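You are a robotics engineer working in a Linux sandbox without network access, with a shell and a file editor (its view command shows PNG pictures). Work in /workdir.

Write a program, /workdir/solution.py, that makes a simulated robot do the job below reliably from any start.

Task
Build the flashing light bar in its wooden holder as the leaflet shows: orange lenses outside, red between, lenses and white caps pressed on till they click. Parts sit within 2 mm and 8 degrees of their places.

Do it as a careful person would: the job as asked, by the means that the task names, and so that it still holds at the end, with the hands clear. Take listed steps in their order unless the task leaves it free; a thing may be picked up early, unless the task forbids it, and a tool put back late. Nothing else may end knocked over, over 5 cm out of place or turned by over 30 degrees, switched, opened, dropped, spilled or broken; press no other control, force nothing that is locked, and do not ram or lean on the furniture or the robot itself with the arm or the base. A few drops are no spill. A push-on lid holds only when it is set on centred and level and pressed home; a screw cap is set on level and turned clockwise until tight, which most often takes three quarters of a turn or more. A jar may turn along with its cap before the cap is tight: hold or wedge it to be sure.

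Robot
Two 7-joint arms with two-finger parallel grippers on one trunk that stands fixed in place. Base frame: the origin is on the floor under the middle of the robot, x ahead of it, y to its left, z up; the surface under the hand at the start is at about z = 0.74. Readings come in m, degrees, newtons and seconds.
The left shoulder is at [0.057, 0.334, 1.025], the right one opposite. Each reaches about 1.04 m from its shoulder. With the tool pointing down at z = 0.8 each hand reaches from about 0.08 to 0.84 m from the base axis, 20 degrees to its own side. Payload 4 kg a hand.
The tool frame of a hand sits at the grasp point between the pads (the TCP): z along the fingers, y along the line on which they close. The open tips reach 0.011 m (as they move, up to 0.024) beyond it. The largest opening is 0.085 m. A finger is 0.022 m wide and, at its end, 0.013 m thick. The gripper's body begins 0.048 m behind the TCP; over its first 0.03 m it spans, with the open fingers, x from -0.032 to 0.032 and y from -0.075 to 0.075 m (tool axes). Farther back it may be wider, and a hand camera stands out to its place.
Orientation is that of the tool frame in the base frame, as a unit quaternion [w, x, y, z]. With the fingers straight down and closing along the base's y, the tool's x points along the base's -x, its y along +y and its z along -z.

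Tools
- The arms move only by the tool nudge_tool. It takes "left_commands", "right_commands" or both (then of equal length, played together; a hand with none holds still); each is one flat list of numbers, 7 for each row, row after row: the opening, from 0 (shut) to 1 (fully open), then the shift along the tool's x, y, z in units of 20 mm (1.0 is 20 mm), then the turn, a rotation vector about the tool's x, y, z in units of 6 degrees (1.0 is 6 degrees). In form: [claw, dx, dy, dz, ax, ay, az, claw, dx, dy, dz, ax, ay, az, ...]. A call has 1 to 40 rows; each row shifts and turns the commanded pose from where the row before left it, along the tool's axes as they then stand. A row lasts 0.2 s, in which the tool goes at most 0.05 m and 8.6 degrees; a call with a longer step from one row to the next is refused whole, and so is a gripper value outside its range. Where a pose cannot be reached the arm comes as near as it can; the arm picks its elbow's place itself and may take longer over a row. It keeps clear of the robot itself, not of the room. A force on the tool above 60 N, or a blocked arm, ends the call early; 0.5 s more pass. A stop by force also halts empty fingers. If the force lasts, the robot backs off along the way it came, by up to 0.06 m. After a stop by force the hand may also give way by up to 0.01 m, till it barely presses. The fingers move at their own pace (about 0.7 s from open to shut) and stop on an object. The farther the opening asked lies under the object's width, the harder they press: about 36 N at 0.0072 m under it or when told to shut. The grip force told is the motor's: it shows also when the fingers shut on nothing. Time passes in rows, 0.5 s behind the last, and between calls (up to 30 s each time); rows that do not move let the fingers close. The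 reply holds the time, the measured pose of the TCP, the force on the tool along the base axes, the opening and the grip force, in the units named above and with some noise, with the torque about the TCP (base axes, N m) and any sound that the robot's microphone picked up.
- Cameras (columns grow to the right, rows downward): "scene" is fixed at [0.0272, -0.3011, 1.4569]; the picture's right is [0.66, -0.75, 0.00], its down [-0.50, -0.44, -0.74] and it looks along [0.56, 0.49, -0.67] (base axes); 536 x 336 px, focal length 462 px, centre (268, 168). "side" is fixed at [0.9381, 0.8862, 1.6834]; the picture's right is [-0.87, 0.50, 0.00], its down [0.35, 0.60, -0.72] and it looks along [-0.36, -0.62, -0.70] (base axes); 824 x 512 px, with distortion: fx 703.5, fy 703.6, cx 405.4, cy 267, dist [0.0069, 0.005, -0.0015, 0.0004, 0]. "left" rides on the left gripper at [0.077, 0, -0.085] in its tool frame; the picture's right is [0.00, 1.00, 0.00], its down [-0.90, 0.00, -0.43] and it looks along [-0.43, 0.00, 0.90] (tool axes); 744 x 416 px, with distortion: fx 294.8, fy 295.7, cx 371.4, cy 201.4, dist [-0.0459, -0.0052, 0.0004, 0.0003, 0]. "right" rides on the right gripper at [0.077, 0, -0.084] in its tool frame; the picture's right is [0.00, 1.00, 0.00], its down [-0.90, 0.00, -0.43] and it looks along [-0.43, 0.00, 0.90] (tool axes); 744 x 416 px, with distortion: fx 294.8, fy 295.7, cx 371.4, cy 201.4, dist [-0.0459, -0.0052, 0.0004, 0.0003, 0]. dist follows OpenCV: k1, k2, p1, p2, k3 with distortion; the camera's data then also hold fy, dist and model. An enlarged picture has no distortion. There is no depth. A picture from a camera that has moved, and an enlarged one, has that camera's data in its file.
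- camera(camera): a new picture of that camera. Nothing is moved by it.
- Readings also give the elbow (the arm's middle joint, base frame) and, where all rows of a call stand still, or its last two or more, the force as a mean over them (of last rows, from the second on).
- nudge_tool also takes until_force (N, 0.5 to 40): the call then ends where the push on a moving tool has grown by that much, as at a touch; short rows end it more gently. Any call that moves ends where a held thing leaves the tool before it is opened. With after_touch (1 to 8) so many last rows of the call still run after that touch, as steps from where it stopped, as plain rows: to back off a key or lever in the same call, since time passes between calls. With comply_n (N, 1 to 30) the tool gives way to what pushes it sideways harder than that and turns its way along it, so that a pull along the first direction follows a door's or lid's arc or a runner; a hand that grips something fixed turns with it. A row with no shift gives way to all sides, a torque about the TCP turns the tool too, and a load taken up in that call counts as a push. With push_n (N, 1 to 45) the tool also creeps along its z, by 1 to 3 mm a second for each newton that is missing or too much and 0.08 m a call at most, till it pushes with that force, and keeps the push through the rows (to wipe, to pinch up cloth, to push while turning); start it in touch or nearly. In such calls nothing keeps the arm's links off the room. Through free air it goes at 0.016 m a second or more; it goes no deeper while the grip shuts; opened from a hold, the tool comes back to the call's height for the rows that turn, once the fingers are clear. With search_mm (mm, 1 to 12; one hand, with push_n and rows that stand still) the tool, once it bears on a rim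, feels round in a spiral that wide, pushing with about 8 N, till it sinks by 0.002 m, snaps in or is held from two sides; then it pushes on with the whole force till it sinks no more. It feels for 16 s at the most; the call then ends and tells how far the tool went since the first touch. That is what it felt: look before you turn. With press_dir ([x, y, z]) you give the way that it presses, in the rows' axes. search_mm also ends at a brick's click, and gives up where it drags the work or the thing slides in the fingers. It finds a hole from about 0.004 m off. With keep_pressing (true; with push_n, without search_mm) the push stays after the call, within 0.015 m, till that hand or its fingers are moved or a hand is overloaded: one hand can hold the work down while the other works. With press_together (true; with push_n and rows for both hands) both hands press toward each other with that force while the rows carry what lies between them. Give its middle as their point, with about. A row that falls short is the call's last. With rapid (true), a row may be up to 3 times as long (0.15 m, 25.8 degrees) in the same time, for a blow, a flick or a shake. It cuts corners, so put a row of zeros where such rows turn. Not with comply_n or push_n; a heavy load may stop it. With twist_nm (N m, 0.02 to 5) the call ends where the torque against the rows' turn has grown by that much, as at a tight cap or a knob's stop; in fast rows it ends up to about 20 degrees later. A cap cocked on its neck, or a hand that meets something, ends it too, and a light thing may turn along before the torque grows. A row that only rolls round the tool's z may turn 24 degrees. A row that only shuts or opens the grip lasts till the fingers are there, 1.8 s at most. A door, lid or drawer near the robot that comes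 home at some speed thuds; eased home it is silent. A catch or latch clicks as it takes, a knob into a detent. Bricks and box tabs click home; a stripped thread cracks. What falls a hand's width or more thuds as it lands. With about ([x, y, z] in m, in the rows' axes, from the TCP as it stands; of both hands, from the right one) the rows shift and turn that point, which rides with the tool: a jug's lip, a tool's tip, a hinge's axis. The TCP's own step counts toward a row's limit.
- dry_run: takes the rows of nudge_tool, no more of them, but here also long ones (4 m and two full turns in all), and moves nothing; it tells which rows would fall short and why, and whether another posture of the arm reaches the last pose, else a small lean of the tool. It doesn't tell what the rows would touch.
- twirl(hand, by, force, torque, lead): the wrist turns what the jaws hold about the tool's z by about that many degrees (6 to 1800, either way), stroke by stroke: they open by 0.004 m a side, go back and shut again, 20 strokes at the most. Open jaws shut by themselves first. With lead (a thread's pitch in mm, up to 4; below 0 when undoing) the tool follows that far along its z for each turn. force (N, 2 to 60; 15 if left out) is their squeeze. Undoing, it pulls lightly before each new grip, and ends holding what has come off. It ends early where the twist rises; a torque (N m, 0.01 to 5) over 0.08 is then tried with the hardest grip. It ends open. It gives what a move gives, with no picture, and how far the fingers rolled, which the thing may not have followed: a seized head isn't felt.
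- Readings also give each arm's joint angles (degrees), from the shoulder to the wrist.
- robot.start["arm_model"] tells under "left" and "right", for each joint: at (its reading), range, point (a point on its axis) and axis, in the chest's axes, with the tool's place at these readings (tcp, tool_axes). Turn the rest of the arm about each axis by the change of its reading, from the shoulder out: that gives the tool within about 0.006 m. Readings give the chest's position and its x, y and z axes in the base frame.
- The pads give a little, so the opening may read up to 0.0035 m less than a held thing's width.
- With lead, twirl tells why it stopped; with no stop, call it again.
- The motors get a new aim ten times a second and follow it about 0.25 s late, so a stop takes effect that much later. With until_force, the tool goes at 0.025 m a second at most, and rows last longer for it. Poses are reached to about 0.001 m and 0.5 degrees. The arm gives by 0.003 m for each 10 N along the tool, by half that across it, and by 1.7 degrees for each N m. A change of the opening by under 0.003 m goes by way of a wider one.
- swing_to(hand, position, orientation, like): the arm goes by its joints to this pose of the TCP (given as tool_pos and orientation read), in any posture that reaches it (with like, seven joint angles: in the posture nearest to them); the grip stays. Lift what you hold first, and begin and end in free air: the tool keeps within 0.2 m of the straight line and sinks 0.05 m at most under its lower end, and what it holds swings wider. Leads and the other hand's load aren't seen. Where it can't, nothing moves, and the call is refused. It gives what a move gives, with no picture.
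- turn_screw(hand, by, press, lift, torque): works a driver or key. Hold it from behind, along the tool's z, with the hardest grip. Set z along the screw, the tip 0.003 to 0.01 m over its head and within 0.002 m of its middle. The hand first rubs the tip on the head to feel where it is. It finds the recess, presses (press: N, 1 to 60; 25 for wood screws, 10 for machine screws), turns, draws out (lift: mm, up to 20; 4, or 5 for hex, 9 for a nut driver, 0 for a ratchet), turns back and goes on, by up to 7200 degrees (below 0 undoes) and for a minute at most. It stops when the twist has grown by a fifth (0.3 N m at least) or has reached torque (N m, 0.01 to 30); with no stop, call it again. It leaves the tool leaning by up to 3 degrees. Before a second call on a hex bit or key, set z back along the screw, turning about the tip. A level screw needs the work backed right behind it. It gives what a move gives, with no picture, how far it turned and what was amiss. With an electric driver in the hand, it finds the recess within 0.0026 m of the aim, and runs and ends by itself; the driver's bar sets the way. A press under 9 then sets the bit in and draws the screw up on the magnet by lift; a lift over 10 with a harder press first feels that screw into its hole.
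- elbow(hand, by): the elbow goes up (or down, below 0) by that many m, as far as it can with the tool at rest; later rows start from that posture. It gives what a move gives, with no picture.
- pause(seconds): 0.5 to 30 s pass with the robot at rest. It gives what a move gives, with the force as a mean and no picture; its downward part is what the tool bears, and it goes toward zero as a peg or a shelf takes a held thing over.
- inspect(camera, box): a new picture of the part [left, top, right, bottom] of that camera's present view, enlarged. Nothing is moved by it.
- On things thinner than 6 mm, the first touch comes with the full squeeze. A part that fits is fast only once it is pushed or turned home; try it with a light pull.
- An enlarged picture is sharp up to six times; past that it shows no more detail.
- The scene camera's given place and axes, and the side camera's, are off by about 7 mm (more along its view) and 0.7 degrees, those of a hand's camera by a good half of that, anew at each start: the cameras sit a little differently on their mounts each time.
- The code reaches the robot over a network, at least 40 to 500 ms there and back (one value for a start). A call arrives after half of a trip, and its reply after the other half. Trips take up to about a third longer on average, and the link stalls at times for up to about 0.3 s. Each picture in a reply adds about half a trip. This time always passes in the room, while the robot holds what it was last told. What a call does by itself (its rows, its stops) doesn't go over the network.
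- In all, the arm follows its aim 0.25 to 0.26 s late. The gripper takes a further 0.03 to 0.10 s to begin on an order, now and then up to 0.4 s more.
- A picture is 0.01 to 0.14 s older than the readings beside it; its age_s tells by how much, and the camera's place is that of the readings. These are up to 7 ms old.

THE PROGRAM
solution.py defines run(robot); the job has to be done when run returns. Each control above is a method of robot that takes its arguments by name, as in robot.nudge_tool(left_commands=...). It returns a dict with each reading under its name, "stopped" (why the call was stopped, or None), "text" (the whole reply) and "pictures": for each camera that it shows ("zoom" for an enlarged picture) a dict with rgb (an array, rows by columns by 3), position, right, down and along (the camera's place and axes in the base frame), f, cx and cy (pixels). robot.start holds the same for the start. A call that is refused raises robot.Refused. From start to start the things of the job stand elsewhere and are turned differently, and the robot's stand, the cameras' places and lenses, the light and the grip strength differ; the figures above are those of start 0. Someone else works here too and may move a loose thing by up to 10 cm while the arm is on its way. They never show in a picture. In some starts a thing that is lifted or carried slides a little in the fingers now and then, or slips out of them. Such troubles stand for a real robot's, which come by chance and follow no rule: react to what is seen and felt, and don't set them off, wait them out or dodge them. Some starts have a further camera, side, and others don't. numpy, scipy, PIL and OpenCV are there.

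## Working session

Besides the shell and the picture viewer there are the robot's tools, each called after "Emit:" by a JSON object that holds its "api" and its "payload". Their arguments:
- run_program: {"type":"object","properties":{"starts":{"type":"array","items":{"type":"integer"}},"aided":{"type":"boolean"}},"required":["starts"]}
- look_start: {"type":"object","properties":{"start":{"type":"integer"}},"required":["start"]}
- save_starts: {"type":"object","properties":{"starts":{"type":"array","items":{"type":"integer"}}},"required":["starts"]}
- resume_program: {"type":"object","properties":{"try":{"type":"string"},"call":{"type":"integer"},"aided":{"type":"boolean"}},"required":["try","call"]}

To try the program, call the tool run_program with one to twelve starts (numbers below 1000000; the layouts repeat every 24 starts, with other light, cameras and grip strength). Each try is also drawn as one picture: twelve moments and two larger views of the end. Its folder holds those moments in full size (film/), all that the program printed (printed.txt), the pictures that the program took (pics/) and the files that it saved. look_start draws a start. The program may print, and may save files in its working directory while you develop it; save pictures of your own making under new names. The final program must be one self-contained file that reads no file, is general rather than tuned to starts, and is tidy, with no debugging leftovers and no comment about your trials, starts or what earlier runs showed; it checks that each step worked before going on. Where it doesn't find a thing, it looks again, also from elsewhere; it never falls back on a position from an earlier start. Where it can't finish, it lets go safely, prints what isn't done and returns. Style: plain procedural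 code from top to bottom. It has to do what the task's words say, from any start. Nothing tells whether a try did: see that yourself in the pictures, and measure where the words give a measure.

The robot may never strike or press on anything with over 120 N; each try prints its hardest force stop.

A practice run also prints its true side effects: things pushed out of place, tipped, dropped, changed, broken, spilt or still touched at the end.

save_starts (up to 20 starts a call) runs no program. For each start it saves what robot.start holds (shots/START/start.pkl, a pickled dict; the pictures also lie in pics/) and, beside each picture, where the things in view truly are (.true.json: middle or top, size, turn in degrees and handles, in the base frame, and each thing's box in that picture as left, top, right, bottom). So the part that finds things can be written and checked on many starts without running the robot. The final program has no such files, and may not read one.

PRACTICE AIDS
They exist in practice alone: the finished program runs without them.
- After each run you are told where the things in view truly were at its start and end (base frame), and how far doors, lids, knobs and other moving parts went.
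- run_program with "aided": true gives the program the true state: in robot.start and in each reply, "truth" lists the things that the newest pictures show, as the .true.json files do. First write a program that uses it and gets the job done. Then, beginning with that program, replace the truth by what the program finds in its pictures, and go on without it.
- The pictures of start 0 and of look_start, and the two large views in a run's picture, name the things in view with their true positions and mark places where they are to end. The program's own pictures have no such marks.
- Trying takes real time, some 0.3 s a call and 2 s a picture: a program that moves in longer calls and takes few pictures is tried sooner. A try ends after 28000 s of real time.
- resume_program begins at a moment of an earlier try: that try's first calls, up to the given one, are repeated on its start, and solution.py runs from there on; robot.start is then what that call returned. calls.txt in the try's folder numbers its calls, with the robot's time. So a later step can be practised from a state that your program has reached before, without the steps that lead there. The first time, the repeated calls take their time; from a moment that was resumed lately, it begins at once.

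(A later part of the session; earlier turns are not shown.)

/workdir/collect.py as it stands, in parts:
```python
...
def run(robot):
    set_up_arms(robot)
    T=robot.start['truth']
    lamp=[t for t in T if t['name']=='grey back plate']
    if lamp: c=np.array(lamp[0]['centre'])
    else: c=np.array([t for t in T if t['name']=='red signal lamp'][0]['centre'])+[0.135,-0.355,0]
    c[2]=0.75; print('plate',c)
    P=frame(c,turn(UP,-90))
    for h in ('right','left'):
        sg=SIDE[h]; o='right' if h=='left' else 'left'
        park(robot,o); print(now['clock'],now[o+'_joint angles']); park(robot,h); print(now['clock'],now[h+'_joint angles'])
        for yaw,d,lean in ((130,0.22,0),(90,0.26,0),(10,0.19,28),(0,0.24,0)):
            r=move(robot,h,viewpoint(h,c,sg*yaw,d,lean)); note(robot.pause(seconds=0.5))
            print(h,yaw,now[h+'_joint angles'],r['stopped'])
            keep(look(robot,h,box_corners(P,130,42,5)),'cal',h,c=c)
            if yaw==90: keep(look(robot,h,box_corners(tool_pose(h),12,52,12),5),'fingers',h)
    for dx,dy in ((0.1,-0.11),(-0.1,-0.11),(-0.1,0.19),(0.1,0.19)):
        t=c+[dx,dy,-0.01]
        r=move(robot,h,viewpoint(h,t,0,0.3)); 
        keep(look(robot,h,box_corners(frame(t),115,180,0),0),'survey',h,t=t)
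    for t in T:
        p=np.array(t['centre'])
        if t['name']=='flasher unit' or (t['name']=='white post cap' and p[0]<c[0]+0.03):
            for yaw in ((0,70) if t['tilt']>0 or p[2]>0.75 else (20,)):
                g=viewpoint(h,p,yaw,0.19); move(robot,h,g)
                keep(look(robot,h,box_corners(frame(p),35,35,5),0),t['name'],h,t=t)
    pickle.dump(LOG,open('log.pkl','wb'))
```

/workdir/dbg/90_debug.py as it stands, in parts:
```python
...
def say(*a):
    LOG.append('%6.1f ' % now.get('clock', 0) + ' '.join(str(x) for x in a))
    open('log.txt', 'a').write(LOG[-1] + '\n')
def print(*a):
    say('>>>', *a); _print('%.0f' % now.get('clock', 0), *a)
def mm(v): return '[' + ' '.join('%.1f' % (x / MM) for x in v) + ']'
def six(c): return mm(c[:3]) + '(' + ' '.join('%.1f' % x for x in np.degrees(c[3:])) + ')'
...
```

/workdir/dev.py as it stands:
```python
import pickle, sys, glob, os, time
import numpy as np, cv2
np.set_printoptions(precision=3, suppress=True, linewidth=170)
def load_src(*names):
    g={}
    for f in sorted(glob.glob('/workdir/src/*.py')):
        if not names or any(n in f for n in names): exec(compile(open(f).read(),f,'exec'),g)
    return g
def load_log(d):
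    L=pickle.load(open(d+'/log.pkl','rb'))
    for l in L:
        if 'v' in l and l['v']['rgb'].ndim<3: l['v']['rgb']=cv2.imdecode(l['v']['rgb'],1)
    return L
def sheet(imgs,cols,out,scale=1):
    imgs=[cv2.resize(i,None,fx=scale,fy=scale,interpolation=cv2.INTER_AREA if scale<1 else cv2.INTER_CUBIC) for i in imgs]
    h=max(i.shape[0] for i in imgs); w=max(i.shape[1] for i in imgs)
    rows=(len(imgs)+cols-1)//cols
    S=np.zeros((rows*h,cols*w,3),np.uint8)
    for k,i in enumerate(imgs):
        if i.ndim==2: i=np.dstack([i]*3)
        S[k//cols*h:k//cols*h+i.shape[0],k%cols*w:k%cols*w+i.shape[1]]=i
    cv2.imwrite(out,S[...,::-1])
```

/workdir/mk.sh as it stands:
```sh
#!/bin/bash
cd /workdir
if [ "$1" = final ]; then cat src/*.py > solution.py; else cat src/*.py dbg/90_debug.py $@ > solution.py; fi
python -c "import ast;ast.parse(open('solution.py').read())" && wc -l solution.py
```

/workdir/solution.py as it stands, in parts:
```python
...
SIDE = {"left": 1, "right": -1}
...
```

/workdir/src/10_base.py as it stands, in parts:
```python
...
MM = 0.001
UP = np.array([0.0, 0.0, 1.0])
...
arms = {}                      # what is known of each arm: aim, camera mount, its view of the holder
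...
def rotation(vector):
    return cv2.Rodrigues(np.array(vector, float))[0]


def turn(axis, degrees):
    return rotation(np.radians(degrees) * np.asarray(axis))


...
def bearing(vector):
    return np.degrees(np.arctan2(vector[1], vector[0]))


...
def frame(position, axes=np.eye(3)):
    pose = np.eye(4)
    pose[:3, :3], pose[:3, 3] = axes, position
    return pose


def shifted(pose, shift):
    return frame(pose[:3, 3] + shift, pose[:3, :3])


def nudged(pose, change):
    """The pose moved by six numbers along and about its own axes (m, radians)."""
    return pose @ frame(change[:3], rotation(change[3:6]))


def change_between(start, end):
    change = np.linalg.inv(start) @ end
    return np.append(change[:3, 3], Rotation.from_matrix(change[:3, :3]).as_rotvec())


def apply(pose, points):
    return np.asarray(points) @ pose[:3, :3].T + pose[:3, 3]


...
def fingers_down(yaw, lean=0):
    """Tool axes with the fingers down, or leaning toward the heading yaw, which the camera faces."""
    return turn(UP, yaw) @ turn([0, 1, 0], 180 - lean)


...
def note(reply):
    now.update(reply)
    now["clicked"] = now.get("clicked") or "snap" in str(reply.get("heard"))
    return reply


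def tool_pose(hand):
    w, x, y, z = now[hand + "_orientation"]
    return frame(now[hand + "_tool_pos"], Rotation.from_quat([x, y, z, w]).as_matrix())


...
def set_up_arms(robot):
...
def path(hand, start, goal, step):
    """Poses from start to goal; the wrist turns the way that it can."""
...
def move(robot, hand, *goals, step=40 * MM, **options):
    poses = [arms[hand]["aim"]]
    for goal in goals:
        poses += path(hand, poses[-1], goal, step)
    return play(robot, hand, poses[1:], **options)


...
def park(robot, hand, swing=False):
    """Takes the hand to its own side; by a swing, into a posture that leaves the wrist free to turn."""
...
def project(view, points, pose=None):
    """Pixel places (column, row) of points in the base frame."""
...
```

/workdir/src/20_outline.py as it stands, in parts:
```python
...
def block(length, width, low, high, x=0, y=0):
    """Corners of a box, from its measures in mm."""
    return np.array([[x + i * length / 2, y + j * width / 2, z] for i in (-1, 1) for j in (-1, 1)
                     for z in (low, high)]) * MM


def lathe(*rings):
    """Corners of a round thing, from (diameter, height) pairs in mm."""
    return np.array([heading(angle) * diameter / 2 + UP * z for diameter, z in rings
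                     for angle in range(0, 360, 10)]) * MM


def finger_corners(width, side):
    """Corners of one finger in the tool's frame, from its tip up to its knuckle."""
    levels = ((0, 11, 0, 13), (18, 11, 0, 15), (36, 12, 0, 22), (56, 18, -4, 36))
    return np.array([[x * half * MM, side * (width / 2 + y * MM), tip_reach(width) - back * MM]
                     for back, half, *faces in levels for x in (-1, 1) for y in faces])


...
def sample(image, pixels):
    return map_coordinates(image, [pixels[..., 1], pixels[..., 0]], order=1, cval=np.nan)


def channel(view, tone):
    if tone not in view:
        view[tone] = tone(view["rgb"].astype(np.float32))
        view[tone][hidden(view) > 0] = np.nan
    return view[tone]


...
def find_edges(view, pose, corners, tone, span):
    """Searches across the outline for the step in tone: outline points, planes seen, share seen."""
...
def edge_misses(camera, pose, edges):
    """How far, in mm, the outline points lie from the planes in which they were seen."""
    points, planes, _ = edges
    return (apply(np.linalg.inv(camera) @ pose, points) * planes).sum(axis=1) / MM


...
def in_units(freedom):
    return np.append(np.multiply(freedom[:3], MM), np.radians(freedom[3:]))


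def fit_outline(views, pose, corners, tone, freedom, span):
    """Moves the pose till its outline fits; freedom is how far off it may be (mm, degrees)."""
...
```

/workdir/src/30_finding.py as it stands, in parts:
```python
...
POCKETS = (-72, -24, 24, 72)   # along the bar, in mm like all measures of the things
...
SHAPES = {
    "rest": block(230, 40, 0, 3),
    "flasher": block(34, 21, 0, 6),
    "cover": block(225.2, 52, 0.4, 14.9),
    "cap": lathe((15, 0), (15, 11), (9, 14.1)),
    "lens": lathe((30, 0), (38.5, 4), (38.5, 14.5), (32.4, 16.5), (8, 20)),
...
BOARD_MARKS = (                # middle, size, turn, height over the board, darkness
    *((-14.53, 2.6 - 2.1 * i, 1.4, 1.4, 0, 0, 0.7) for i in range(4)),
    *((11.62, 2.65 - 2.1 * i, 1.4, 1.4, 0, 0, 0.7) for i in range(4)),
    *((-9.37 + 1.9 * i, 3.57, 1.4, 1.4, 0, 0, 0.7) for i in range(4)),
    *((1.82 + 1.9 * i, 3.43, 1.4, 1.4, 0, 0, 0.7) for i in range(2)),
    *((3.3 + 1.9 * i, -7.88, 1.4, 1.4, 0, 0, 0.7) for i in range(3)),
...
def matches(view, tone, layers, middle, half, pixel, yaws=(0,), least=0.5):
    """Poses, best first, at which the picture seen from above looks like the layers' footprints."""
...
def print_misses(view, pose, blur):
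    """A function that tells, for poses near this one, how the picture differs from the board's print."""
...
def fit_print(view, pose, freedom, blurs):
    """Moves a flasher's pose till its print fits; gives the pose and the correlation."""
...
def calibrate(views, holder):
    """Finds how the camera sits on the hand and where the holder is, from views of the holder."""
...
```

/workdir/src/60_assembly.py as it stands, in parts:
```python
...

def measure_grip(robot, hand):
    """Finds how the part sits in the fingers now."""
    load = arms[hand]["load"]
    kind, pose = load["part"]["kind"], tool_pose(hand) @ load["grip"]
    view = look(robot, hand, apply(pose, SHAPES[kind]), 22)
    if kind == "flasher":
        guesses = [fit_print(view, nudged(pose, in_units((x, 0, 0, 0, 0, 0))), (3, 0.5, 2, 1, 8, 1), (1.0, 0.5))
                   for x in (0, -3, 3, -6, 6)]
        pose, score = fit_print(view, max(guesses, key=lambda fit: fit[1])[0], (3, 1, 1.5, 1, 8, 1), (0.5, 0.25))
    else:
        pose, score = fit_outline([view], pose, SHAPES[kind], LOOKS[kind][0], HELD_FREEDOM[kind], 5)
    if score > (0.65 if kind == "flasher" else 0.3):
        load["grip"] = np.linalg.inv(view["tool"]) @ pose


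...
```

View /workdir/tmp/a.png

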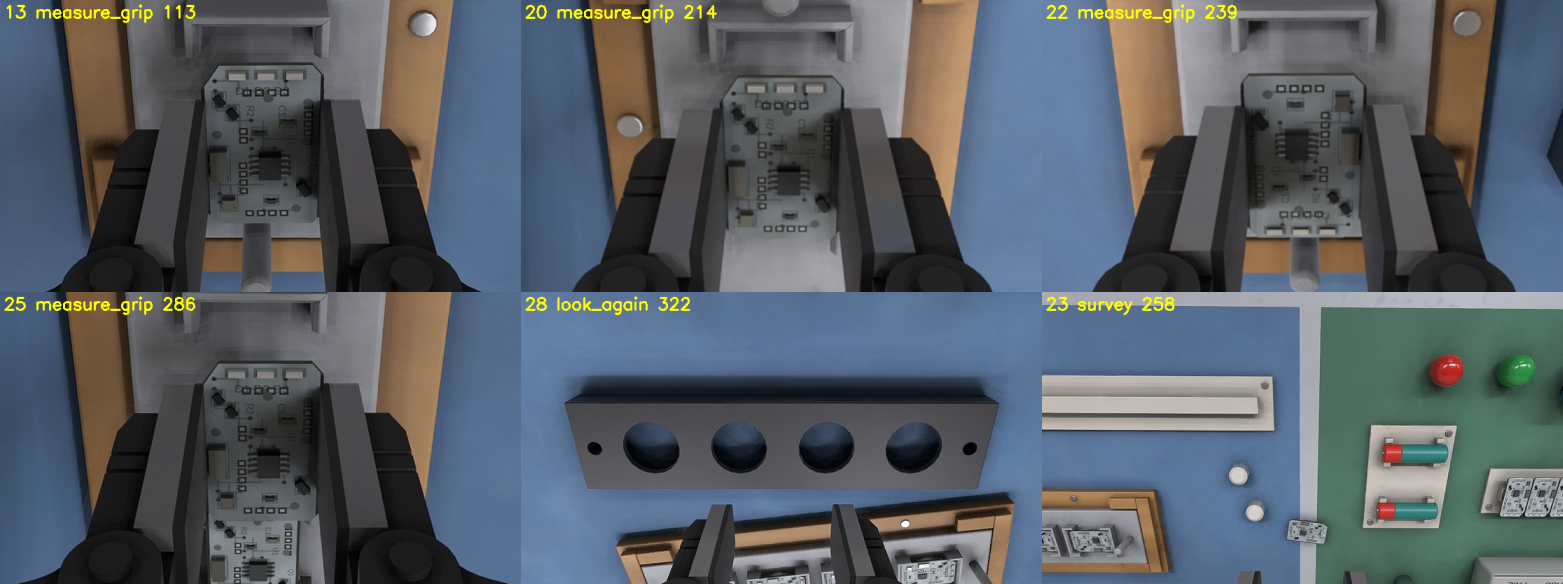

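```bash
cd /workdir && cat > h1.py <<'E'
from dev import *
G=load_src(); globals().update(G)
ims=[]
for d,idx in (('runs/013_start0',(13,20,22)),('runs/013_start2',(13,15,17))):
    L=load_log(d)
    for i in idx:
        l=L[i]; v=l['v']; pose=v['tool']@l['grip']
        g=[fit_print(v,nudged(pose,in_units((x,0,0,0,0,0))),(3,.5,2,1,8,1),(1.,.5)) for x in (0,-3,3)]
        P,q=fit_print(v,max(g,key=lambda f:f[1])[0],(3,1,1.5,1,8,1),(.5,.25))
        print(d,i,np.round([f[1] for f in g],2),q,change_between(pose,P)*1000, 1-(print_misses(v,P,.25)(P)**2).sum()/2)
        im=v['rgb'].copy()
        for Q,c in ((pose,(255,0,0)),(P,(0,255,0))):
            for p in project(v,apply(Q,block(34,21,4.8,4.8))): cv2.circle(im,tuple(int(a) for a in p),3,c,-1)
        for m in BOARD_MARKS[:17]: cv2.circle(im,tuple(int(round(a)) for a in project(v,apply(P,np.array([m[0],m[1],4.8])*MM))),1,(255,255,0),-1)
        for s in (-1,1):
            for p in project(v,apply(v['tool'],finger_corners(v['opening'],s)[:4])): cv2.circle(im,tuple(int(a) for a in p),3,(0,255,255),-1)
        ims.append(im[40:400,200:560])
sheet(ims,3,'tmp/a.png',1.4)
L=load_log('runs/013_start0'); l=L[28]; v=l['v']; H=l['holder']
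mid=H[:3,3]+[.0975,.01,0]; corners=SHAPES['cover']
layers = [(corners, 1)] + [(lathe((31, 0)) + [x * MM, 0, 0], 0) for x in POCKETS]
for pose in matches(v,black,layers,mid,(.025,.025),.004,range(-180,0,6),0.2):
    inside = sample(channel(v, black), project(v, apply(pose, corners * [0.8, 0.8, 0] + corners.max(0) * UP * 0.8)))
    print(pose[:3,3]-H[:3,3],inside,fit_outline([v],pose,corners,black,(10,10,.3,.2,.2,4),10)[1])
E
python h1.py
```

```text
runs/013_start0 13 [0.74 0.74 0.74] 0.7231686146026975 [  0.596  -0.37    0.295   2.892 -12.197   8.006] 0.8485281337558904
runs/013_start0 20 [0.75 0.75 0.75] 0.7336413988485884 [-0.34   1.52  -0.885 -0.481 -8.352  1.187] 0.8222827221306932
runs/013_start0 22 [0.75 0.75 0.75] 0.7353925699439361 [-0.108  0.708 -0.663 -5.011 10.724 -6.86 ] 0.8399062423922108
runs/013_start2 13 [0.75 0.75 0.75] 0.7266011270239191 [-0.206  1.517  0.766  4.851 -2.243  1.697] 0.8325232772174679
runs/013_start2 15 [0.74 0.74 0.74] 0.725564002727433 [ 0.482  1.474 -0.123  7.208 -2.974 -0.177] 0.8290355661620883
runs/013_start2 17 [0.74 0.74 0.74] 0.7174906341556437 [ 0.125  1.365  0.202  5.099 -7.133 -8.292] 0.8289285946968039
[0.106 0.006 0.   ] [-2.897 -2.897 -2.667 -2.667 -2.873 -2.873 -2.647 -2.647] 0.5416666666666666
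```

View /workdir/tmp/a.png

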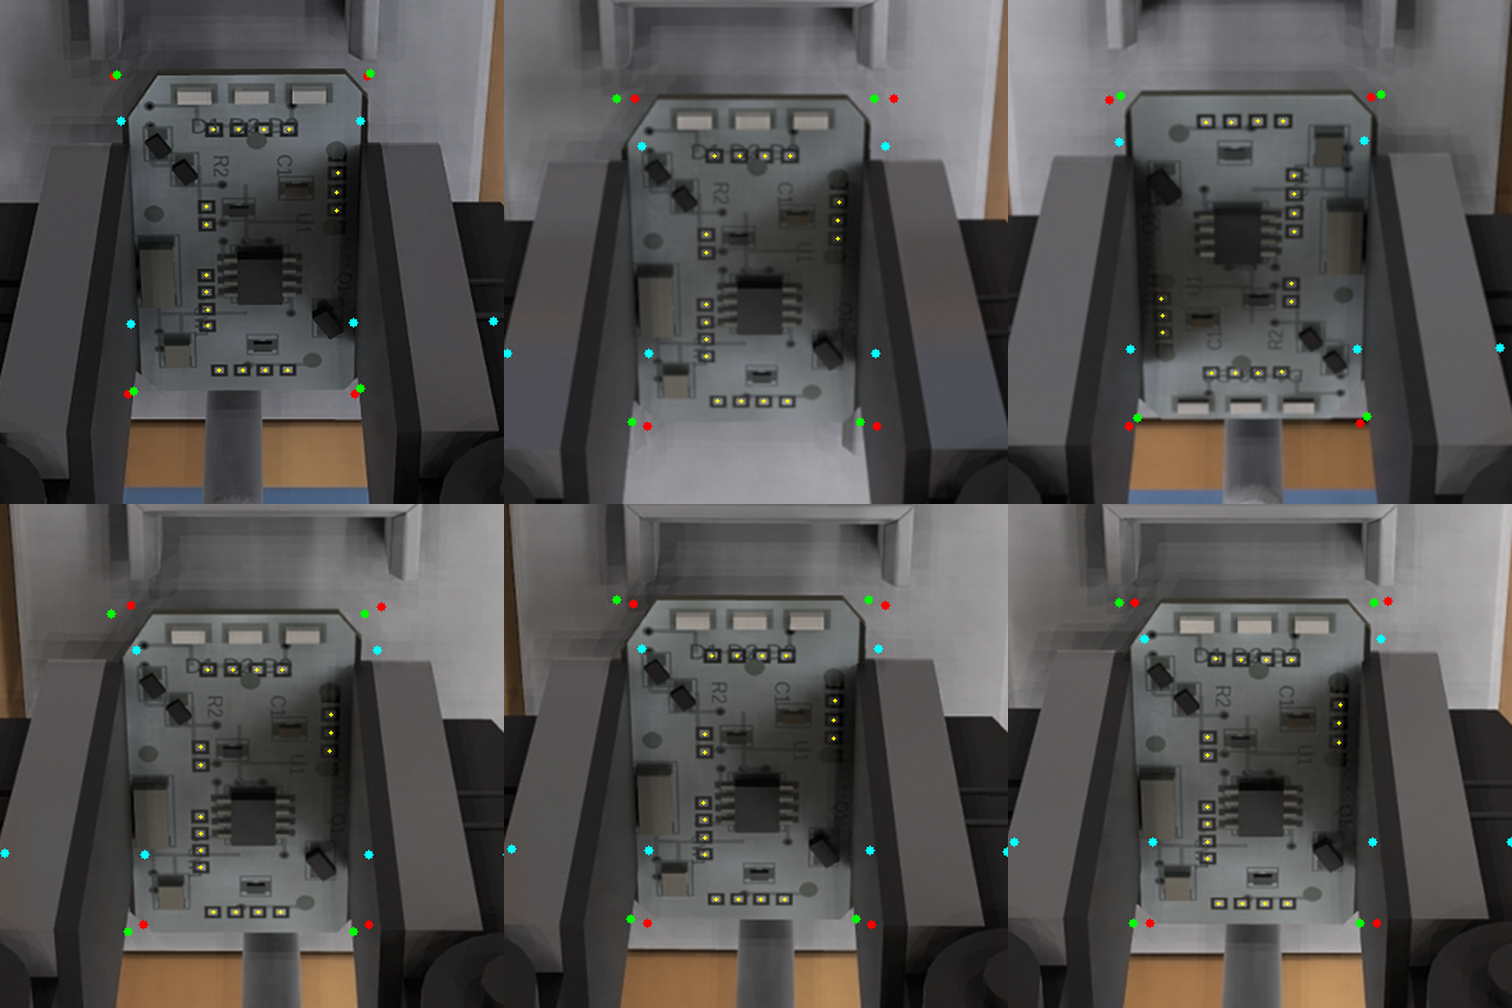

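```bash
cd /workdir && cat > h2.py <<'E'
from dev import *
G=load_src(); globals().update(G)
for d in ('runs/013_start0','runs/013_start2'):
    L=load_log(d)
    for h in SIDE:
        M=[(i,np.linalg.inv(l['v']['tool'])@l['v']['given']) for i,l in enumerate(L) if l['v']['hand']==h]
        print(d,h,' '.join('%d:%s'%(i,np.round((m[:3,3]-M[0][1][:3,3])/MM,1).tolist()) for i,m in M[:14]))
print({k:v for k,v in L[13]['v'].items() if k not in('rgb','pose','given','tool')})
E
python h2.py; ls runs/013_start0/pics | head; cat runs/013_start0/pics/$(ls runs/013_start0/pics | grep zoom.json | head -1); grep -n "def play" -A32 runs/009_start0/solution.py | head -5; sed -n 1,40p runs/013_start0/calls.txt | tr '\n' ';'
```

```text
runs/013_start0 left 6:[0.0, 0.0, 0.0] 7:[-0.8, 0.1, -0.2] 8:[-1.0, 2.2, -0.2] 9:[0.1, 1.7, -0.2] 10:[0.4, 1.3, 0.0] 11:[1.0, 1.8, -0.1] 12:[-1.2, 1.6, -0.3] 13:[-0.9, 2.2, -0.4] 14:[0.1, -0.2, -0.1] 15:[0.4, 2.2, -0.1] 16:[-0.7, 2.0, 0.1] 17:[-0.5, 2.3, -0.2] 23:[0.8, 1.8, 0.0] 24:[0.5, -0.2, -0.2]
runs/013_start0 right 0:[0.0, 0.0, 0.0] 1:[1.2, 0.2, -0.4] 2:[0.2, 1.9, -0.2] 3:[-1.0, 1.1, 0.3] 4:[-1.0, 0.9, -0.0] 5:[-1.1, 0.7, -0.1] 18:[0.7, 0.2, -0.4] 19:[0.4, 2.2, -0.3] 20:[-0.3, -0.3, -0.3] 21:[0.5, 2.0, -0.1] 22:[0.1, 1.7, 0.1] 30:[-1.2, 1.0, -0.3] 33:[-1.2, 0.8, -0.1] 36:[-1.0, 0.8, 0.1]
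runs/013_start2 left 6:[0.0, 0.0, 0.0] 7:[0.8, -0.8, 0.3] 8:[0.3, -1.9, 0.3] 9:[-0.9, -1.6, 0.8] 10:[-0.9, -1.7, 0.3] 11:[-0.7, -1.3, 0.2] 12:[0.7, -0.5, 0.4] 13:[0.4, -2.2, 0.4] 14:[-0.7, -1.3, 0.2] 15:[0.4, -2.2, -0.1] 16:[-0.1, -2.0, 0.3] 17:[0.1, -2.0, 0.3] 18:[0.9, -0.9, 0.5] 19:[0.0, -2.2, -0.2]
runs/013_start2 right 0:[0.0, 0.0, 0.0] 1:[-0.2, -0.6, 0.0] 2:[-0.3, -1.3, -0.2] 3:[1.0, -1.5, -0.3] 4:[1.0, -1.4, -0.2] 5:[1.2, -1.0, 0.7] 43:[-0.1, -1.5, -0.2] 44:[-0.2, -1.7, -0.0]
{'position': array([0.629, 0.1  , 0.881]), 'right': array([-1.   , -0.004, -0.001]), 'down': array([-0.004,  0.903,  0.429]), 'along': array([-0.001,  0.429, -0.903]), 'f': 1051.2, 'cx': 388.4, 'cy': 55.1, 'age_s': 0.029, 'hand': 'left', 'opening': 0.0209}
000_left.json
000_left.png
000_right.json
000_right.png
000_scene.json
000_scene.png
000_side.json
000_side.png
006_zoom.json
006_zoom.png
{"position": [0.5829, 0.0492, 0.963], "right": [-0.94, -0.3411, -0.0026], "down": [-0.3095, 0.8497, 0.4268], "along": [-0.1434, 0.402, -0.9043], "f": 290.1, "cx": 292.4, "cy": 243.7, "age_s": 0.026}1 2.8 s swing_to;2 5.6 s swing_to;3 13.6 s nudge_tool;4 13.8 s inspect;5 17.0 s nudge_tool;6 17.1 s inspect;7 20.6 s nudge_tool;8 20.8 s inspect;9 24.7 s nudge_tool;10 24.9 s inspect;11 28.1 s nudge_tool;12 28.2 s inspect;13 39.1 s nudge_tool;14 39.3 s inspect;15 51.9 s nudge_tool;16 53.8 s swing_to;17 59.8 s nudge_tool;18 60.0 s inspect;19 63.1 s nudge_tool;20 63.2 s inspect;21 66.7 s nudge_tool;22 66.9 s inspect;23 71.0 s nudge_tool;24 71.1 s inspect;25 74.1 s nudge_tool;26 74.2 s inspect;27 86.8 s nudge_tool;28 87.0 s inspect;29 102.2 s nudge_tool;30 102.3 s inspect;31 104.6 s nudge_tool;32 106.8 s nudge_tool;33 107.9 s nudge_tool;34 108.9 s nudge_tool;35 110.0 s nudge_tool;36 111.0 s nudge_tool;37 113.3 s nudge_tool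;38 113.4 s inspect;39 114.9 s nudge_tool;40 116.4 s nudge_tool;
```

```bash
cd /workdir && cat > h2.py <<'E'
from dev import *
G=load_src(); globals().update(G)
for d,c in (('runs/013_start0',(575,55)),('runs/013_start1',(675,-45)),('runs/013_start2',(625,105)),('runs/013_start5',(575,105))):
    L=load_log(d)
    for h in SIDE:
        V=[l['v'] for l in L if l['v']['hand']==h]
        A=np.vstack([np.c_[v['tool'][:3,:3],np.eye(3)] for v in V]); y=np.concatenate([v['given'][:3,3]-v['tool'][:3,3] for v in V])
        x=np.linalg.lstsq(np.vstack([A,1e-2*np.eye(6)[5:]]),np.r_[y,0],rcond=None)[0]
        r=(A@x-y).reshape(-1,3)/MM
        rot=np.array([Rotation.from_matrix(v['tool'][:3,:3].T@v['given'][:3,:3]@(V[0]['tool'][:3,:3].T@V[0]['given'][:3,:3]).T).as_rotvec(degrees=True) for v in V])
        H=[l['holder'] for l in L if l['v']['hand']==h][-1]
        print(d,h,len(V),'m',x[:3]/MM,'b',x[3:]/MM,'res',r.std(0),'rot',rot.std(0),'holder err',H[:3,3]/MM-[*c,740])
E
python h2.py
```

```text
runs/013_start0 left 45 m [ 76.788   0.009 -84.215] b [-1.034  0.672  0.833] res [0.173 0.161 0.195] rot [0.111 0.117 0.047] holder err [-0.279  0.21   0.068]
runs/013_start0 right 24 m [ 76.789  -0.047 -84.273] b [1.081 0.213 0.143] res [0.192 0.152 0.162] rot [0.104 0.115 0.052] holder err [ 1.581 -0.161  0.237]
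runs/013_start1 left 13 m [ 76.84   -0.079 -84.346] b [-0.269  1.039  0.716] res [0.22  0.215 0.242] rot [0.046 0.07  0.047] holder err [-0.222  0.425 -0.068]
runs/013_start1 right 44 m [ 76.782  -0.031 -84.642] b [ 0.957 -0.416 -0.174] res [0.181 0.236 0.228] rot [0.051 0.059 0.052] holder err [ 0.86  -0.621  0.111]
runs/013_start2 left 72 m [ 76.842   0.051 -84.34 ] b [ 0.868 -0.307  0.606] res [0.192 0.199 0.196] rot [0.093 0.103 0.057] holder err [ 1.509 -0.411  0.077]
runs/013_start2 right 8 m [ 76.791  -0.078 -85.24 ] b [-0.694 -0.301 -0.708] res [0.181 0.157 0.27 ] rot [0.07  0.062 0.042] holder err [-0.385 -0.449  0.319]
runs/013_start5 left 46 m [ 76.861  -0.055 -84.706] b [0.883 0.388 0.263] res [0.17  0.174 0.183] rot [0.064 0.065 0.048] holder err [ 1.324 -0.128 -0.385]
runs/013_start5 right 13 m [ 76.864   0.093 -83.486] b [-0.332 -0.977  1.073] res [0.236 0.156 0.141] rot [0.072 0.052 0.038] holder err [-0.196 -0.933 -0.311]
```

```bash
cd /workdir && cat > h3.py <<'E'
from dev import *
G=load_src(); globals().update(G)
for d,c in (('runs/013_start0',(575,55)),('runs/013_start1',(675,-45)),('runs/013_start2',(625,105)),('runs/013_start5',(575,105))):
    L=load_log(d)
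    T=[t['centre'] for l in L[:4] for t in l['truth'] if t['name']=='grey back plate']
    for h in SIDE:
        V=[l['v'] for l in L if l['v']['hand']==h]
        mount=np.linalg.inv(V[0]['tool'])@V[0]['given']
        for v in V: v['given']=v['tool']@mount
        fix,H,q=calibrate(V[:4],frame(np.array([*c,740])*MM+[.005,.005,0],turn(UP,-88)))
        s=''
        for l in L:
            if l['v']['hand']==h and l['tag']=='measure_grip':
                v=l['v']; v['pose']=nudged(v['given'],fix); pose=v['tool']@l['grip']
                P,qq=fit_print(v,pose,(3,1,1.5,1,8,1),(1,.5,.25)); s+=' %.1f'%((np.linalg.inv(v['tool'])@P)[1,3]/MM)
        print(d,h,'holder err',H[:3,3]/MM-[*c,740],'%.2f'%bearing(H[:,0]),'q%.2f'%q,T[:1],'y in hand',s)
L=load_log('runs/013_start0'); l=L[28]; v=l['v']; H=l['holder']
P=frame(H[:3,3]+[.0975,.0095,0],turn(UP,-97))
P,q=fit_outline([v],P,SHAPES['cover'],black,(10,10,.3,.2,.2,4),10)
im=v['rgb'].copy(); pts,pl,n=find_edges(v,P,SHAPES['cover'],black,.002); print(q,n,edge_misses(v['pose'],P,(pts,pl,n)))
for p in project(v,apply(P,pts)): cv2.circle(im,tuple(int(round(a)) for a in p),1,(255,255,0),-1)
b=channel(v,black); b2=channel(v,matlike)
sheet([im,np.uint8(np.clip((np.nan_to_num(b,nan=-4)+3.6)*200,0,255)),np.uint8(np.clip(np.nan_to_num(b2)*800,0,255))],2,'tmp/a.png',1.0)
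E
python h3.py
```

```text
runs/013_start0 left holder err [ 0.173 -0.426 -1.822] -89.80 q0.93 [[0.575, 0.055, 0.763]] y in hand  0.1 0.1 0.2 0.1
runs/013_start0 right holder err [ 0.193  0.16  -0.084] -90.01 q0.95 [[0.575, 0.055, 0.763]] y in hand  0.2 0.1
runs/013_start1 left holder err [ 0.135 -0.177 -0.612] -90.07 q0.93 [[0.675, -0.045, 0.763]] y in hand  -0.6 -0.6
runs/013_start1 right holder err [ 0.256 -0.096  1.638] -90.01 q0.93 [[0.675, -0.045, 0.763]] y in hand  -0.1 -0.1 -0.1 -0.1
runs/013_start2 left holder err [ 0.129 -0.126 -0.799] -89.98 q0.93 [[0.625, 0.105, 0.763]] y in hand  -0.1 -0.1 -0.1 -0.0 -0.1 -0.1 -0.2 -0.1 -0.1 -0.1 -0.1 -0.1 -0.1 -0.1 -0.1 -0.1 -0.1
runs/013_start2 right holder err [ 0.182  0.358 -1.   ] -90.29 q0.94 [[0.625, 0.105, 0.763]] y in hand  0.1
runs/013_start5 left holder err [ 0.168 -0.181 -0.922] -89.75 q0.93 [[0.575, 0.105, 0.763]] y in hand  0.1
runs/013_start5 right holder err [-0.063 -0.023  0.303] -89.97 q0.94 [[0.575, 0.105, 0.763]] y in hand  0.5 0.5
0.9363636363636364 110 [-0.057 -0.042 -0.049 -0.038 -0.073 -0.043 -0.084 -0.051 -0.058 -0.052 -0.05  -0.054 -0.051 -0.082 -0.079 -0.088 -0.082 -0.08  -0.081 -0.095 -0.082 -0.019 -0.074 -0.071
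 -0.07  -0.032 -0.042 -0.038 -0.017 -0.016 -0.016 -0.019 -0.01  -0.019  0.001  0.007 -0.002  0.005 -0.006 -0.013 -0.002 -0.001 -0.002  0.     0.009  0.015  0.038  0.043
 -0.004 -0.003 -0.041 -0.064 -0.102 -0.091 -0.123 -0.114 -0.141  0.013  0.66   0.44   0.461  0.025  0.024  0.08   0.032  0.078 -0.028  0.041  0.069  0.084  0.037  0.026
  0.019 -0.136 -0.237 -0.138 -0.142 -0.164 -0.245 -0.277 -0.156 -0.267 -0.183 -0.229 -0.187 -1.252 -1.069 -0.018  0.002  0.047  0.121  0.046  0.013 -0.025 -0.09   0.016
 -0.228 -0.089  0.011 -0.168 -0.116  0.015 -0.096  0.296  0.366  0.567]
```

View /workdir/tmp/a.png

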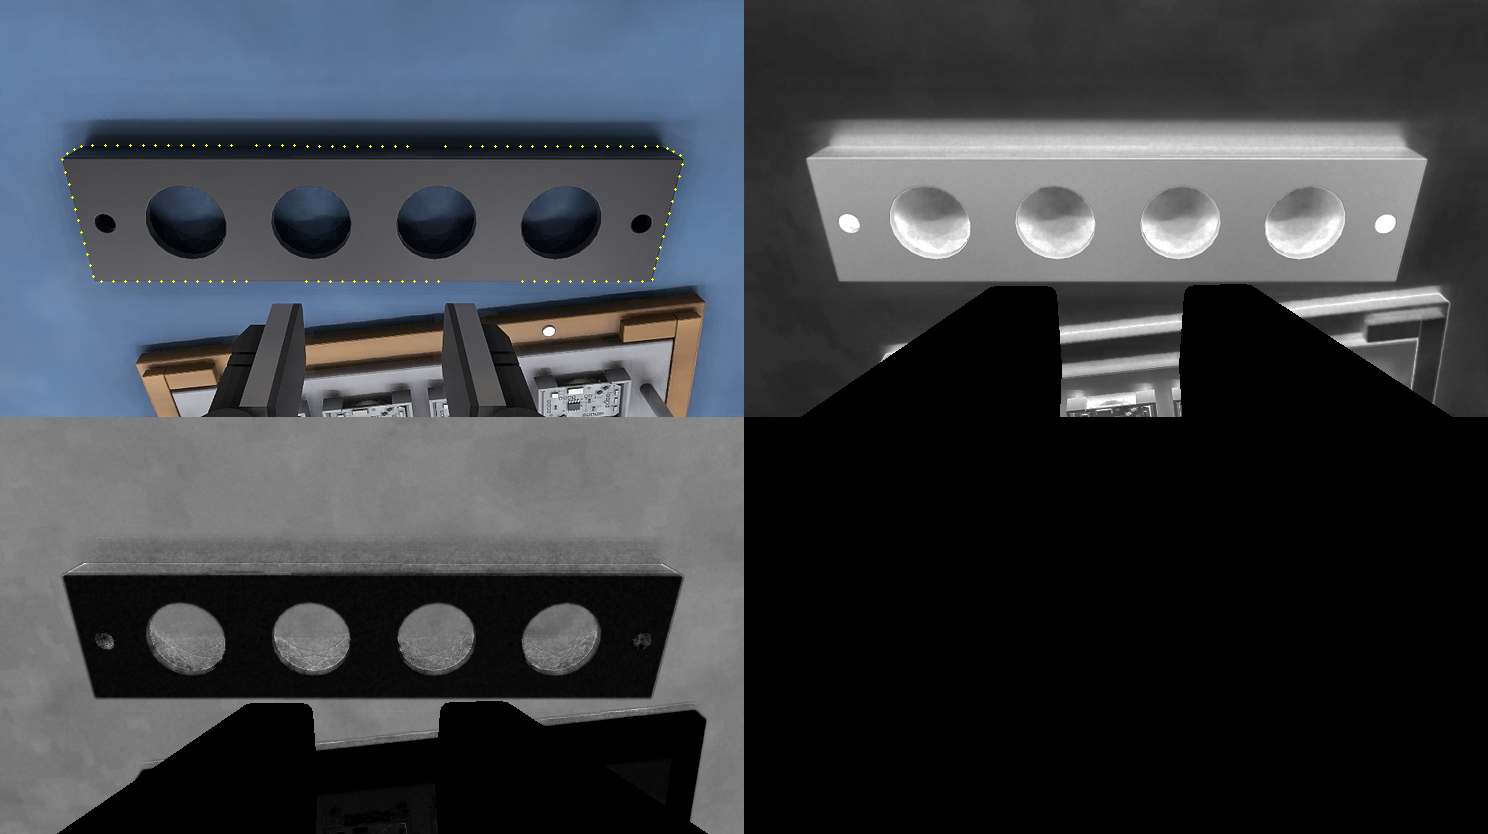

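```bash
cd /workdir && cat > h3.py <<'E'
from dev import *
G=load_src(); globals().update(G)
for d,c in (('runs/013_start0',(575,55)),('runs/013_start1',(675,-45)),('runs/013_start2',(625,105)),('runs/013_start5',(575,105))):
    L=load_log(d)
    for h in SIDE:
        V=[l['v'] for l in L if l['v']['hand']==h]
        # rotation: given = Rb @ tool @ M
        from scipy.optimize import least_squares
        M0=V[0]['tool'][:3,:3].T@V[0]['given'][:3,:3]
        f=lambda x: np.r_[np.concatenate([Rotation.from_matrix((rotation(x[:3])@v['tool'][:3,:3]@M0@rotation(x[3:])).T@v['given'][:3,:3]).as_rotvec(degrees=True) for v in V]),x[2]*10]
        r=least_squares(f,np.zeros(6)); 
        print(d,h,'base rot',np.degrees(r.x[:3]),'res',r.fun[:-1].reshape(-1,3).std(0))
        mount=np.linalg.inv(V[0]['tool'])@V[0]['given']
        G0=[v['given'] for v in V]
        for mode in ('given','tool','hybrid'):
            for v,g in zip(V,G0):
                v['given']={'given':g,'tool':v['tool']@mount,'hybrid':frame(v['tool'][:3,3]+g[:3,:3]@mount[:3,:3].T@mount[:3,3],g[:3,:3])}[mode]
            fix,H,q=calibrate(V[:4],frame(np.array([*c,740])*MM+[.005,.005,0],turn(UP,-88)))
            print('    ',mode,'holder err',H[:3,3]/MM-[*c,740],'%.2f'%bearing(H[:,0]),'q%.2f'%q)
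print(V[0]['tool'],V[0]['position'].tolist(),V[0]['right'].tolist())
S=pickle.load(open('shots/3/start.pkl','rb')); print(S['left_orientation'],S['left_tool_pos'],S['left_joint angles'])
E
python h3.py
```

```text
runs/013_start0 left base rot [-0.095 -0.118 -0.04 ] res [0.039 0.048 0.047]
     given holder err [-0.278  0.207  0.05 ] -90.13 q0.93
     tool holder err [ 0.173 -0.426 -1.822] -89.80 q0.93
     hybrid holder err [ 0.489 -0.532 -1.07 ] -90.15 q0.93
runs/013_start0 right base rot [-0.113 -0.136  0.047] res [0.045 0.039 0.047]
     given holder err [ 1.582 -0.162  0.239] -89.89 q0.95
     tool holder err [ 0.193  0.16  -0.083] -90.01 q0.95
     hybrid holder err [ 0.473 -0.112 -0.775] -90.28 q0.95
runs/013_start1 left base rot [-0.034  0.05  -0.073] res [0.043 0.036 0.043]
     given holder err [-0.22   0.421 -0.083] -89.94 q0.93
     tool holder err [ 0.135 -0.177 -0.612] -90.07 q0.93
     hybrid holder err [ 0.065 -0.298 -0.621] -90.13 q0.93
runs/013_start1 right base rot [-0.019  0.042 -0.013] res [0.048 0.044 0.05 ]
     given holder err [ 0.861 -0.623  0.115] -90.02 q0.93
     tool holder err [ 0.256 -0.096  1.638] -90.01 q0.93
     hybrid holder err [ 0.187 -0.134  1.207] -90.10 q0.93
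runs/013_start2 left base rot [-0.002 -0.122  0.042] res [0.062 0.056 0.056]
     given holder err [ 1.511 -0.415  0.054] -89.91 q0.93
     tool holder err [ 0.129 -0.126 -0.799] -89.98 q0.93
     hybrid holder err [ 0.456 -0.069 -0.616] -89.98 q0.92
runs/013_start2 right base rot [-0.015 -0.092  0.062] res [0.029 0.027 0.047]
     given holder err [-0.385 -0.451  0.323] -89.79 q0.94
     tool holder err [ 0.182  0.358 -1.   ] -90.29 q0.94
     hybrid holder err [ 0.301  0.264 -0.076] -90.18 q0.94
runs/013_start5 left base rot [-0.058 -0.041 -0.024] res [0.043 0.051 0.043]
     given holder err [ 1.323 -0.126 -0.367] -90.09 q0.93
     tool holder err [ 0.168 -0.181 -0.922] -89.75 q0.93
     hybrid holder err [ 0.213 -0.355 -0.273] -89.94 q0.93
runs/013_start5 right base rot [-0.052 -0.027  0.039] res [0.044 0.047 0.046]
     given holder err [-0.195 -0.936 -0.302] -90.15 q0.92
     tool holder err [-0.061 -0.027  0.308] -89.96 q0.94
     hybrid holder err [ 0.127 -0.068 -0.889] -90.06 q0.95
[[ 0.348 -0.936  0.049  0.56 ]
 [-0.937 -0.345  0.046  0.178]
 [-0.026 -0.062 -0.998  0.878]
 [ 0.     0.     0.     1.   ]] [0.5823, 0.1006, 0.9604] [-0.9363, -0.3455, -0.0621]
[0.0, 0.0, 1.0, 0.0] [0.4767, 0.2611, 1.0006] [-12.2, 20.7, -29.8, 92.7, 10.9, 69.4, 160.2]
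```

```bash
cd /workdir && cat > dbg/x1.py <<'E'

def run(robot):
    set_up_arms(robot)
    for h in SIDE: park(robot,h,swing=True)
    h='left'; arm=arms[h]; A=[tool_pose(h)]
    rng=np.random.default_rng(1)
    def go(*goals,step=40*MM,**o):
        poses=[A[0]]
        for g in goals: poses+=path(h,poses[-1],g,step)
        rows=[[0.5,*change_between(a,b)/np.repeat([0.02,np.radians(6)],3)] for a,b in zip(poses,poses[1:])]
        r=note(robot.nudge_tool(left_commands=np.ravel(rows).tolist(),**o)); A[0]=poses[-1]
        return mm(tool_pose(h)[:3,3]-A[0][:3,3])+('' if not r['stopped'] else r['stopped'])
    for i in range(14):
        g=frame([rng.uniform(.45,.62),rng.uniform(0.05,.3),.85],fingers_down(rng.uniform(20,200)))
        s=go(shifted(A[0],UP*(.9-A[0][2,3])),shifted(g,UP*.05),g,g)
        note(robot.pause(seconds=.5)); s+=' P'+mm(tool_pose(h)[:3,3]-A[0][:3,3])
        s+=' Z'+go(A[0])
        s+=' 1mm'+go(shifted(A[0],UP*MM))
        s+=' 10mm'+go(shifted(A[0],-UP*10*MM))
        s+=' feel'+go(shifted(A[0],-UP*10*MM),step=5*MM,until_force=4)
        s+=' Z'+go(A[0])
        say(s)
E
./mk.sh dbg/x1.py
```

```text
1245 solution.py
```

Emit:
{"api": "run_program", "payload": {"starts": [0], "aided": true}}

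```text
start 0: the program ran to its end; ended at 129 s after 100 calls; force stops 0; side effects: none; picture: runs/014_start0/film.png
truly, at the start (base frame, m): flasher unit middle [0.513, -0.011, 0.743], turned 75.0 degrees; flasher unit middle [0.511, 0.308, 0.743], turned 83.0 degrees; flasher unit middle [0.579, 0.31, 0.743], turned -54.0 degrees; flasher unit middle [0.689, 0.218, 0.743], turned -155.0 degrees; black front cover middle [0.674, 0.064, 0.748], turned 83.0 degrees; white post cap middle [0.519, 0.255, 0.747], turned -63.0 degrees; white post cap middle [0.552, 0.267, 0.747], turned -91.0 degrees; orange lens middle [0.461, -0.085, 0.75], turned -69.0 degrees; red lens middle [0.436, 0.006, 0.75], turned -78.0 degrees; red lens middle [0.638, -0.157, 0.75], turned -104.0 degrees; orange lens middle [0.541, -0.137, 0.75], turned -85.0 degrees; teal round cell middle [0.55, 0.395, 0.751], turned -90.0 degrees; spacer sleeve middle [0.63, 0.358, 0.756], turned -90.0 degrees; teal round cell middle [0.5, 0.395, 0.751], turned -90.0 degrees; spacer sleeve middle [0.63, 0.405, 0.756], turned -90.0 degrees; red signal lamp middle [0.44, 0.41, 0.752], turned -89.0 degrees
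truly, at the end (base frame, m): flasher unit middle [0.513, -0.011, 0.743], turned 75.0 degrees; flasher unit middle [0.511, 0.308, 0.743], turned 83.0 degrees; flasher unit middle [0.579, 0.31, 0.743], turned -54.0 degrees; flasher unit middle [0.689, 0.218, 0.743], turned -155.0 degrees; black front cover middle [0.674, 0.064, 0.748], turned 83.0 degrees; white post cap middle [0.519, 0.255, 0.747], turned -63.0 degrees; white post cap middle [0.552, 0.267, 0.747], turned -91.0 degrees; orange lens middle [0.461, -0.085, 0.75], turned -69.0 degrees; red lens middle [0.436, 0.006, 0.75], turned -78.0 degrees; red lens middle [0.638, -0.157, 0.75], turned -104.0 degrees; orange lens middle [0.541, -0.137, 0.75], turned -85.0 degrees; teal round cell middle [0.5, 0.395, 0.751], turned -90.0 degrees; grey back plate middle [0.575, 0.055, 0.763], turned -90.0 degrees; red signal lamp middle [0.44, 0.41, 0.752], turned -89.0 degrees; teal round cell middle [0.55, 0.395, 0.751], turned -90.0 degrees; spacer sleeve middle [0.63, 0.358, 0.756], turned -90.0 degrees
```

```bash
cd /workdir && cat runs/014_start0/log.txt
```

```text
  14.1 [-0.4 -0.5 -1.0] P[-0.4 -0.2 -0.6] Z[-0.4 -0.2 -0.7] 1mm[-0.6 -0.1 -0.6] 10mm[0.1 -0.1 -0.3] feel[-1.1 -0.9 -0.1] Z[-0.8 -1.0 0.3]
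  22.9 [-2.7 1.2 0.1] P[-2.7 1.0 0.5] Z[-2.7 1.0 0.4] 1mm[-1.1 -0.6 0.3] 10mm[-1.1 1.4 0.0] feel[-1.1 0.6 1.9] Z[-1.1 0.5 1.8]
  30.9 [-0.0 -1.7 -2.0] P[-0.0 -1.8 -1.8] Z[-0.0 -1.8 -1.9] 1mm[-0.1 -1.8 -1.5] 10mm[-0.4 -3.0 0.1] feel[0.7 -0.4 0.2] Z[0.6 -0.8 0.1]
  39.2 [0.2 1.7 0.5] P[0.3 1.7 0.9] Z[0.3 1.7 0.8] 1mm[0.3 0.0 -0.2] 10mm[-0.5 -1.0 0.3] feel[-0.5 -0.4 0.3] Z[-0.4 -0.4 0.6]
  47.9 [-2.6 -1.1 -0.4] P[-2.6 -0.9 -0.2] Z[-2.7 -0.9 -0.3] 1mm[-1.5 -0.1 -0.3] 10mm[-2.2 -0.5 -0.5] feel[-0.9 -1.1 0.1] Z[-0.9 -1.3 0.2]
  56.3 [-0.6 -0.2 -1.6] P[-0.6 -0.1 -1.2] Z[-0.6 -0.1 -1.3] 1mm[0.3 -0.8 -0.2] 10mm[0.0 -0.0 -0.2] feel[-0.3 -0.1 -0.2] Z[-0.4 -0.2 0.5]
  65.3 [-2.4 -0.5 -0.5] P[-2.2 -0.4 -0.2] Z[-2.2 -0.4 -0.3] 1mm[-2.4 -0.3 0.5] 10mm[-1.1 -1.8 0.8] feel[-1.3 -1.2 1.1] Z[-1.4 -1.1 1.1]
  73.9 [1.4 0.1 4.1] P[1.3 0.0 4.4] Z[1.3 0.0 4.3] 1mm[0.4 -0.5 3.3] 10mm[0.2 -0.7 2.0] feel[-0.7 -0.3 1.7] Z[-0.6 -0.3 2.1]
  83.3 [-1.2 -1.9 1.1] P[-1.1 -1.9 1.4] Z[-1.1 -1.9 1.3] 1mm[-0.2 -1.2 1.4] 10mm[-0.9 -0.1 -0.1] feel[-1.4 -1.1 1.1] Z[-1.2 -1.2 1.6]
  92.7 [-2.0 -2.6 2.1] P[-2.0 -2.5 1.9] Z[-2.0 -2.6 1.9] 1mm[-1.0 -1.7 2.3] 10mm[-0.6 -2.1 1.9] feel[-0.3 -1.7 1.1] Z[-0.1 -1.8 1.6]
 101.7 [-0.4 -1.3 2.8] P[-0.4 -1.3 2.9] Z[-0.4 -1.3 2.9] 1mm[-1.0 -2.0 2.6] 10mm[-1.1 -1.2 1.6] feel[-1.1 -0.5 0.7] Z[-1.0 -0.6 1.0]
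 110.5 [0.8 0.2 -2.1] P[0.7 0.1 -1.8] Z[0.7 0.1 -1.9] 1mm[0.5 0.2 -1.1] 10mm[-0.3 -0.7 -0.4] feel[-1.1 -1.4 0.7] Z[-0.9 -1.4 1.0]
 120.2 [0.5 -0.9 1.8] P[0.6 -0.8 2.2] Z[0.6 -0.8 2.1] 1mm[0.6 -1.0 2.1] 10mm[0.8 -0.9 2.8] feel[-0.2 -0.7 3.2] Z[-0.0 -0.8 3.7]
 129.3 [-2.0 -0.2 2.3] P[-2.0 -0.3 2.6] Z[-2.0 -0.2 2.5] 1mm[-1.1 -0.7 2.5] 10mm[-1.2 -1.1 0.8] feel[-0.7 0.1 2.4] Z[-0.5 -0.0 2.6]
```

```bash
cd /workdir && cat > dbg/x1.py <<'E'

def run(robot):
    set_up_arms(robot)
    for h in SIDE: park(robot,h,swing=True)
    h='left'
    move(robot,h,frame([.55,.2,.87],fingers_down(90)))
    res={}
    for rep in range(10):
        for step,n in ((0.1,1),(0.3,1),(1,1),(3,1),(10,1),(0.15,20),(0.4,10),(1,10),(2.5,4)):
            a=tool_pose(h); sg=1 if rep%2 else -1
            note(robot.nudge_tool(left_commands=[.5,0,0,sg*step/20,0,0,0]*n))
            res.setdefault((step,n),[]).append(change_between(a@frame([0,0,sg*step*n*MM]),tool_pose(h)))
    for k,v in res.items(): say(k,six(np.sqrt(np.mean(np.square(v),0))))
E
./mk.sh dbg/x1.py
```

```text
1236 solution.py
```

Emit:
{"api": "run_program", "payload": {"starts": [0], "aided": true}}

```text
start 0: the program ran to its end; ended at 166 s after 93 calls; force stops 0; side effects: none; picture: runs/015_start0/film.png
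truly, at the start (base frame, m): flasher unit middle [0.513, -0.011, 0.743], turned 75.0 degrees; flasher unit middle [0.511, 0.308, 0.743], turned 83.0 degrees; flasher unit middle [0.579, 0.31, 0.743], turned -54.0 degrees; flasher unit middle [0.689, 0.218, 0.743], turned -155.0 degrees; black front cover middle [0.674, 0.064, 0.748], turned 83.0 degrees; white post cap middle [0.519, 0.255, 0.747], turned -63.0 degrees; white post cap middle [0.552, 0.267, 0.747], turned -91.0 degrees; orange lens middle [0.461, -0.085, 0.75], turned -69.0 degrees; red lens middle [0.436, 0.006, 0.75], turned -78.0 degrees; red lens middle [0.638, -0.157, 0.75], turned -104.0 degrees; orange lens middle [0.541, -0.137, 0.75], turned -85.0 degrees; teal round cell middle [0.55, 0.395, 0.751], turned -90.0 degrees; spacer sleeve middle [0.63, 0.358, 0.756], turned -90.0 degrees; teal round cell middle [0.5, 0.395, 0.751], turned -90.0 degrees; spacer sleeve middle [0.63, 0.405, 0.756], turned -90.0 degrees; red signal lamp middle [0.44, 0.41, 0.752], turned -89.0 degrees
truly, at the end (base frame, m): flasher unit middle [0.513, -0.011, 0.743], turned 75.0 degrees; flasher unit middle [0.511, 0.308, 0.743], turned 83.0 degrees; flasher unit middle [0.579, 0.31, 0.743], turned -54.0 degrees; flasher unit middle [0.689, 0.218, 0.743], turned -155.0 degrees; black front cover middle [0.674, 0.064, 0.748], turned 83.0 degrees; white post cap middle [0.519, 0.255, 0.747], turned -63.0 degrees; white post cap middle [0.552, 0.267, 0.747], turned -91.0 degrees; orange lens middle [0.461, -0.085, 0.75], turned -69.0 degrees; red lens middle [0.436, 0.006, 0.75], turned -78.0 degrees; red lens middle [0.638, -0.157, 0.75], turned -104.0 degrees; orange lens middle [0.541, -0.137, 0.75],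 turned -85.0 degrees; grey back plate middle [0.575, 0.055, 0.763], turned -90.0 degrees; spacer sleeve middle [0.63, 0.358, 0.756], turned -90.0 degrees; teal round cell middle [0.55, 0.395, 0.751], turned -90.0 degrees; teal round cell middle [0.5, 0.395, 0.751], turned -90.0 degrees; spacer sleeve middle [0.63, 0.405, 0.756], turned -90.0 degrees
```

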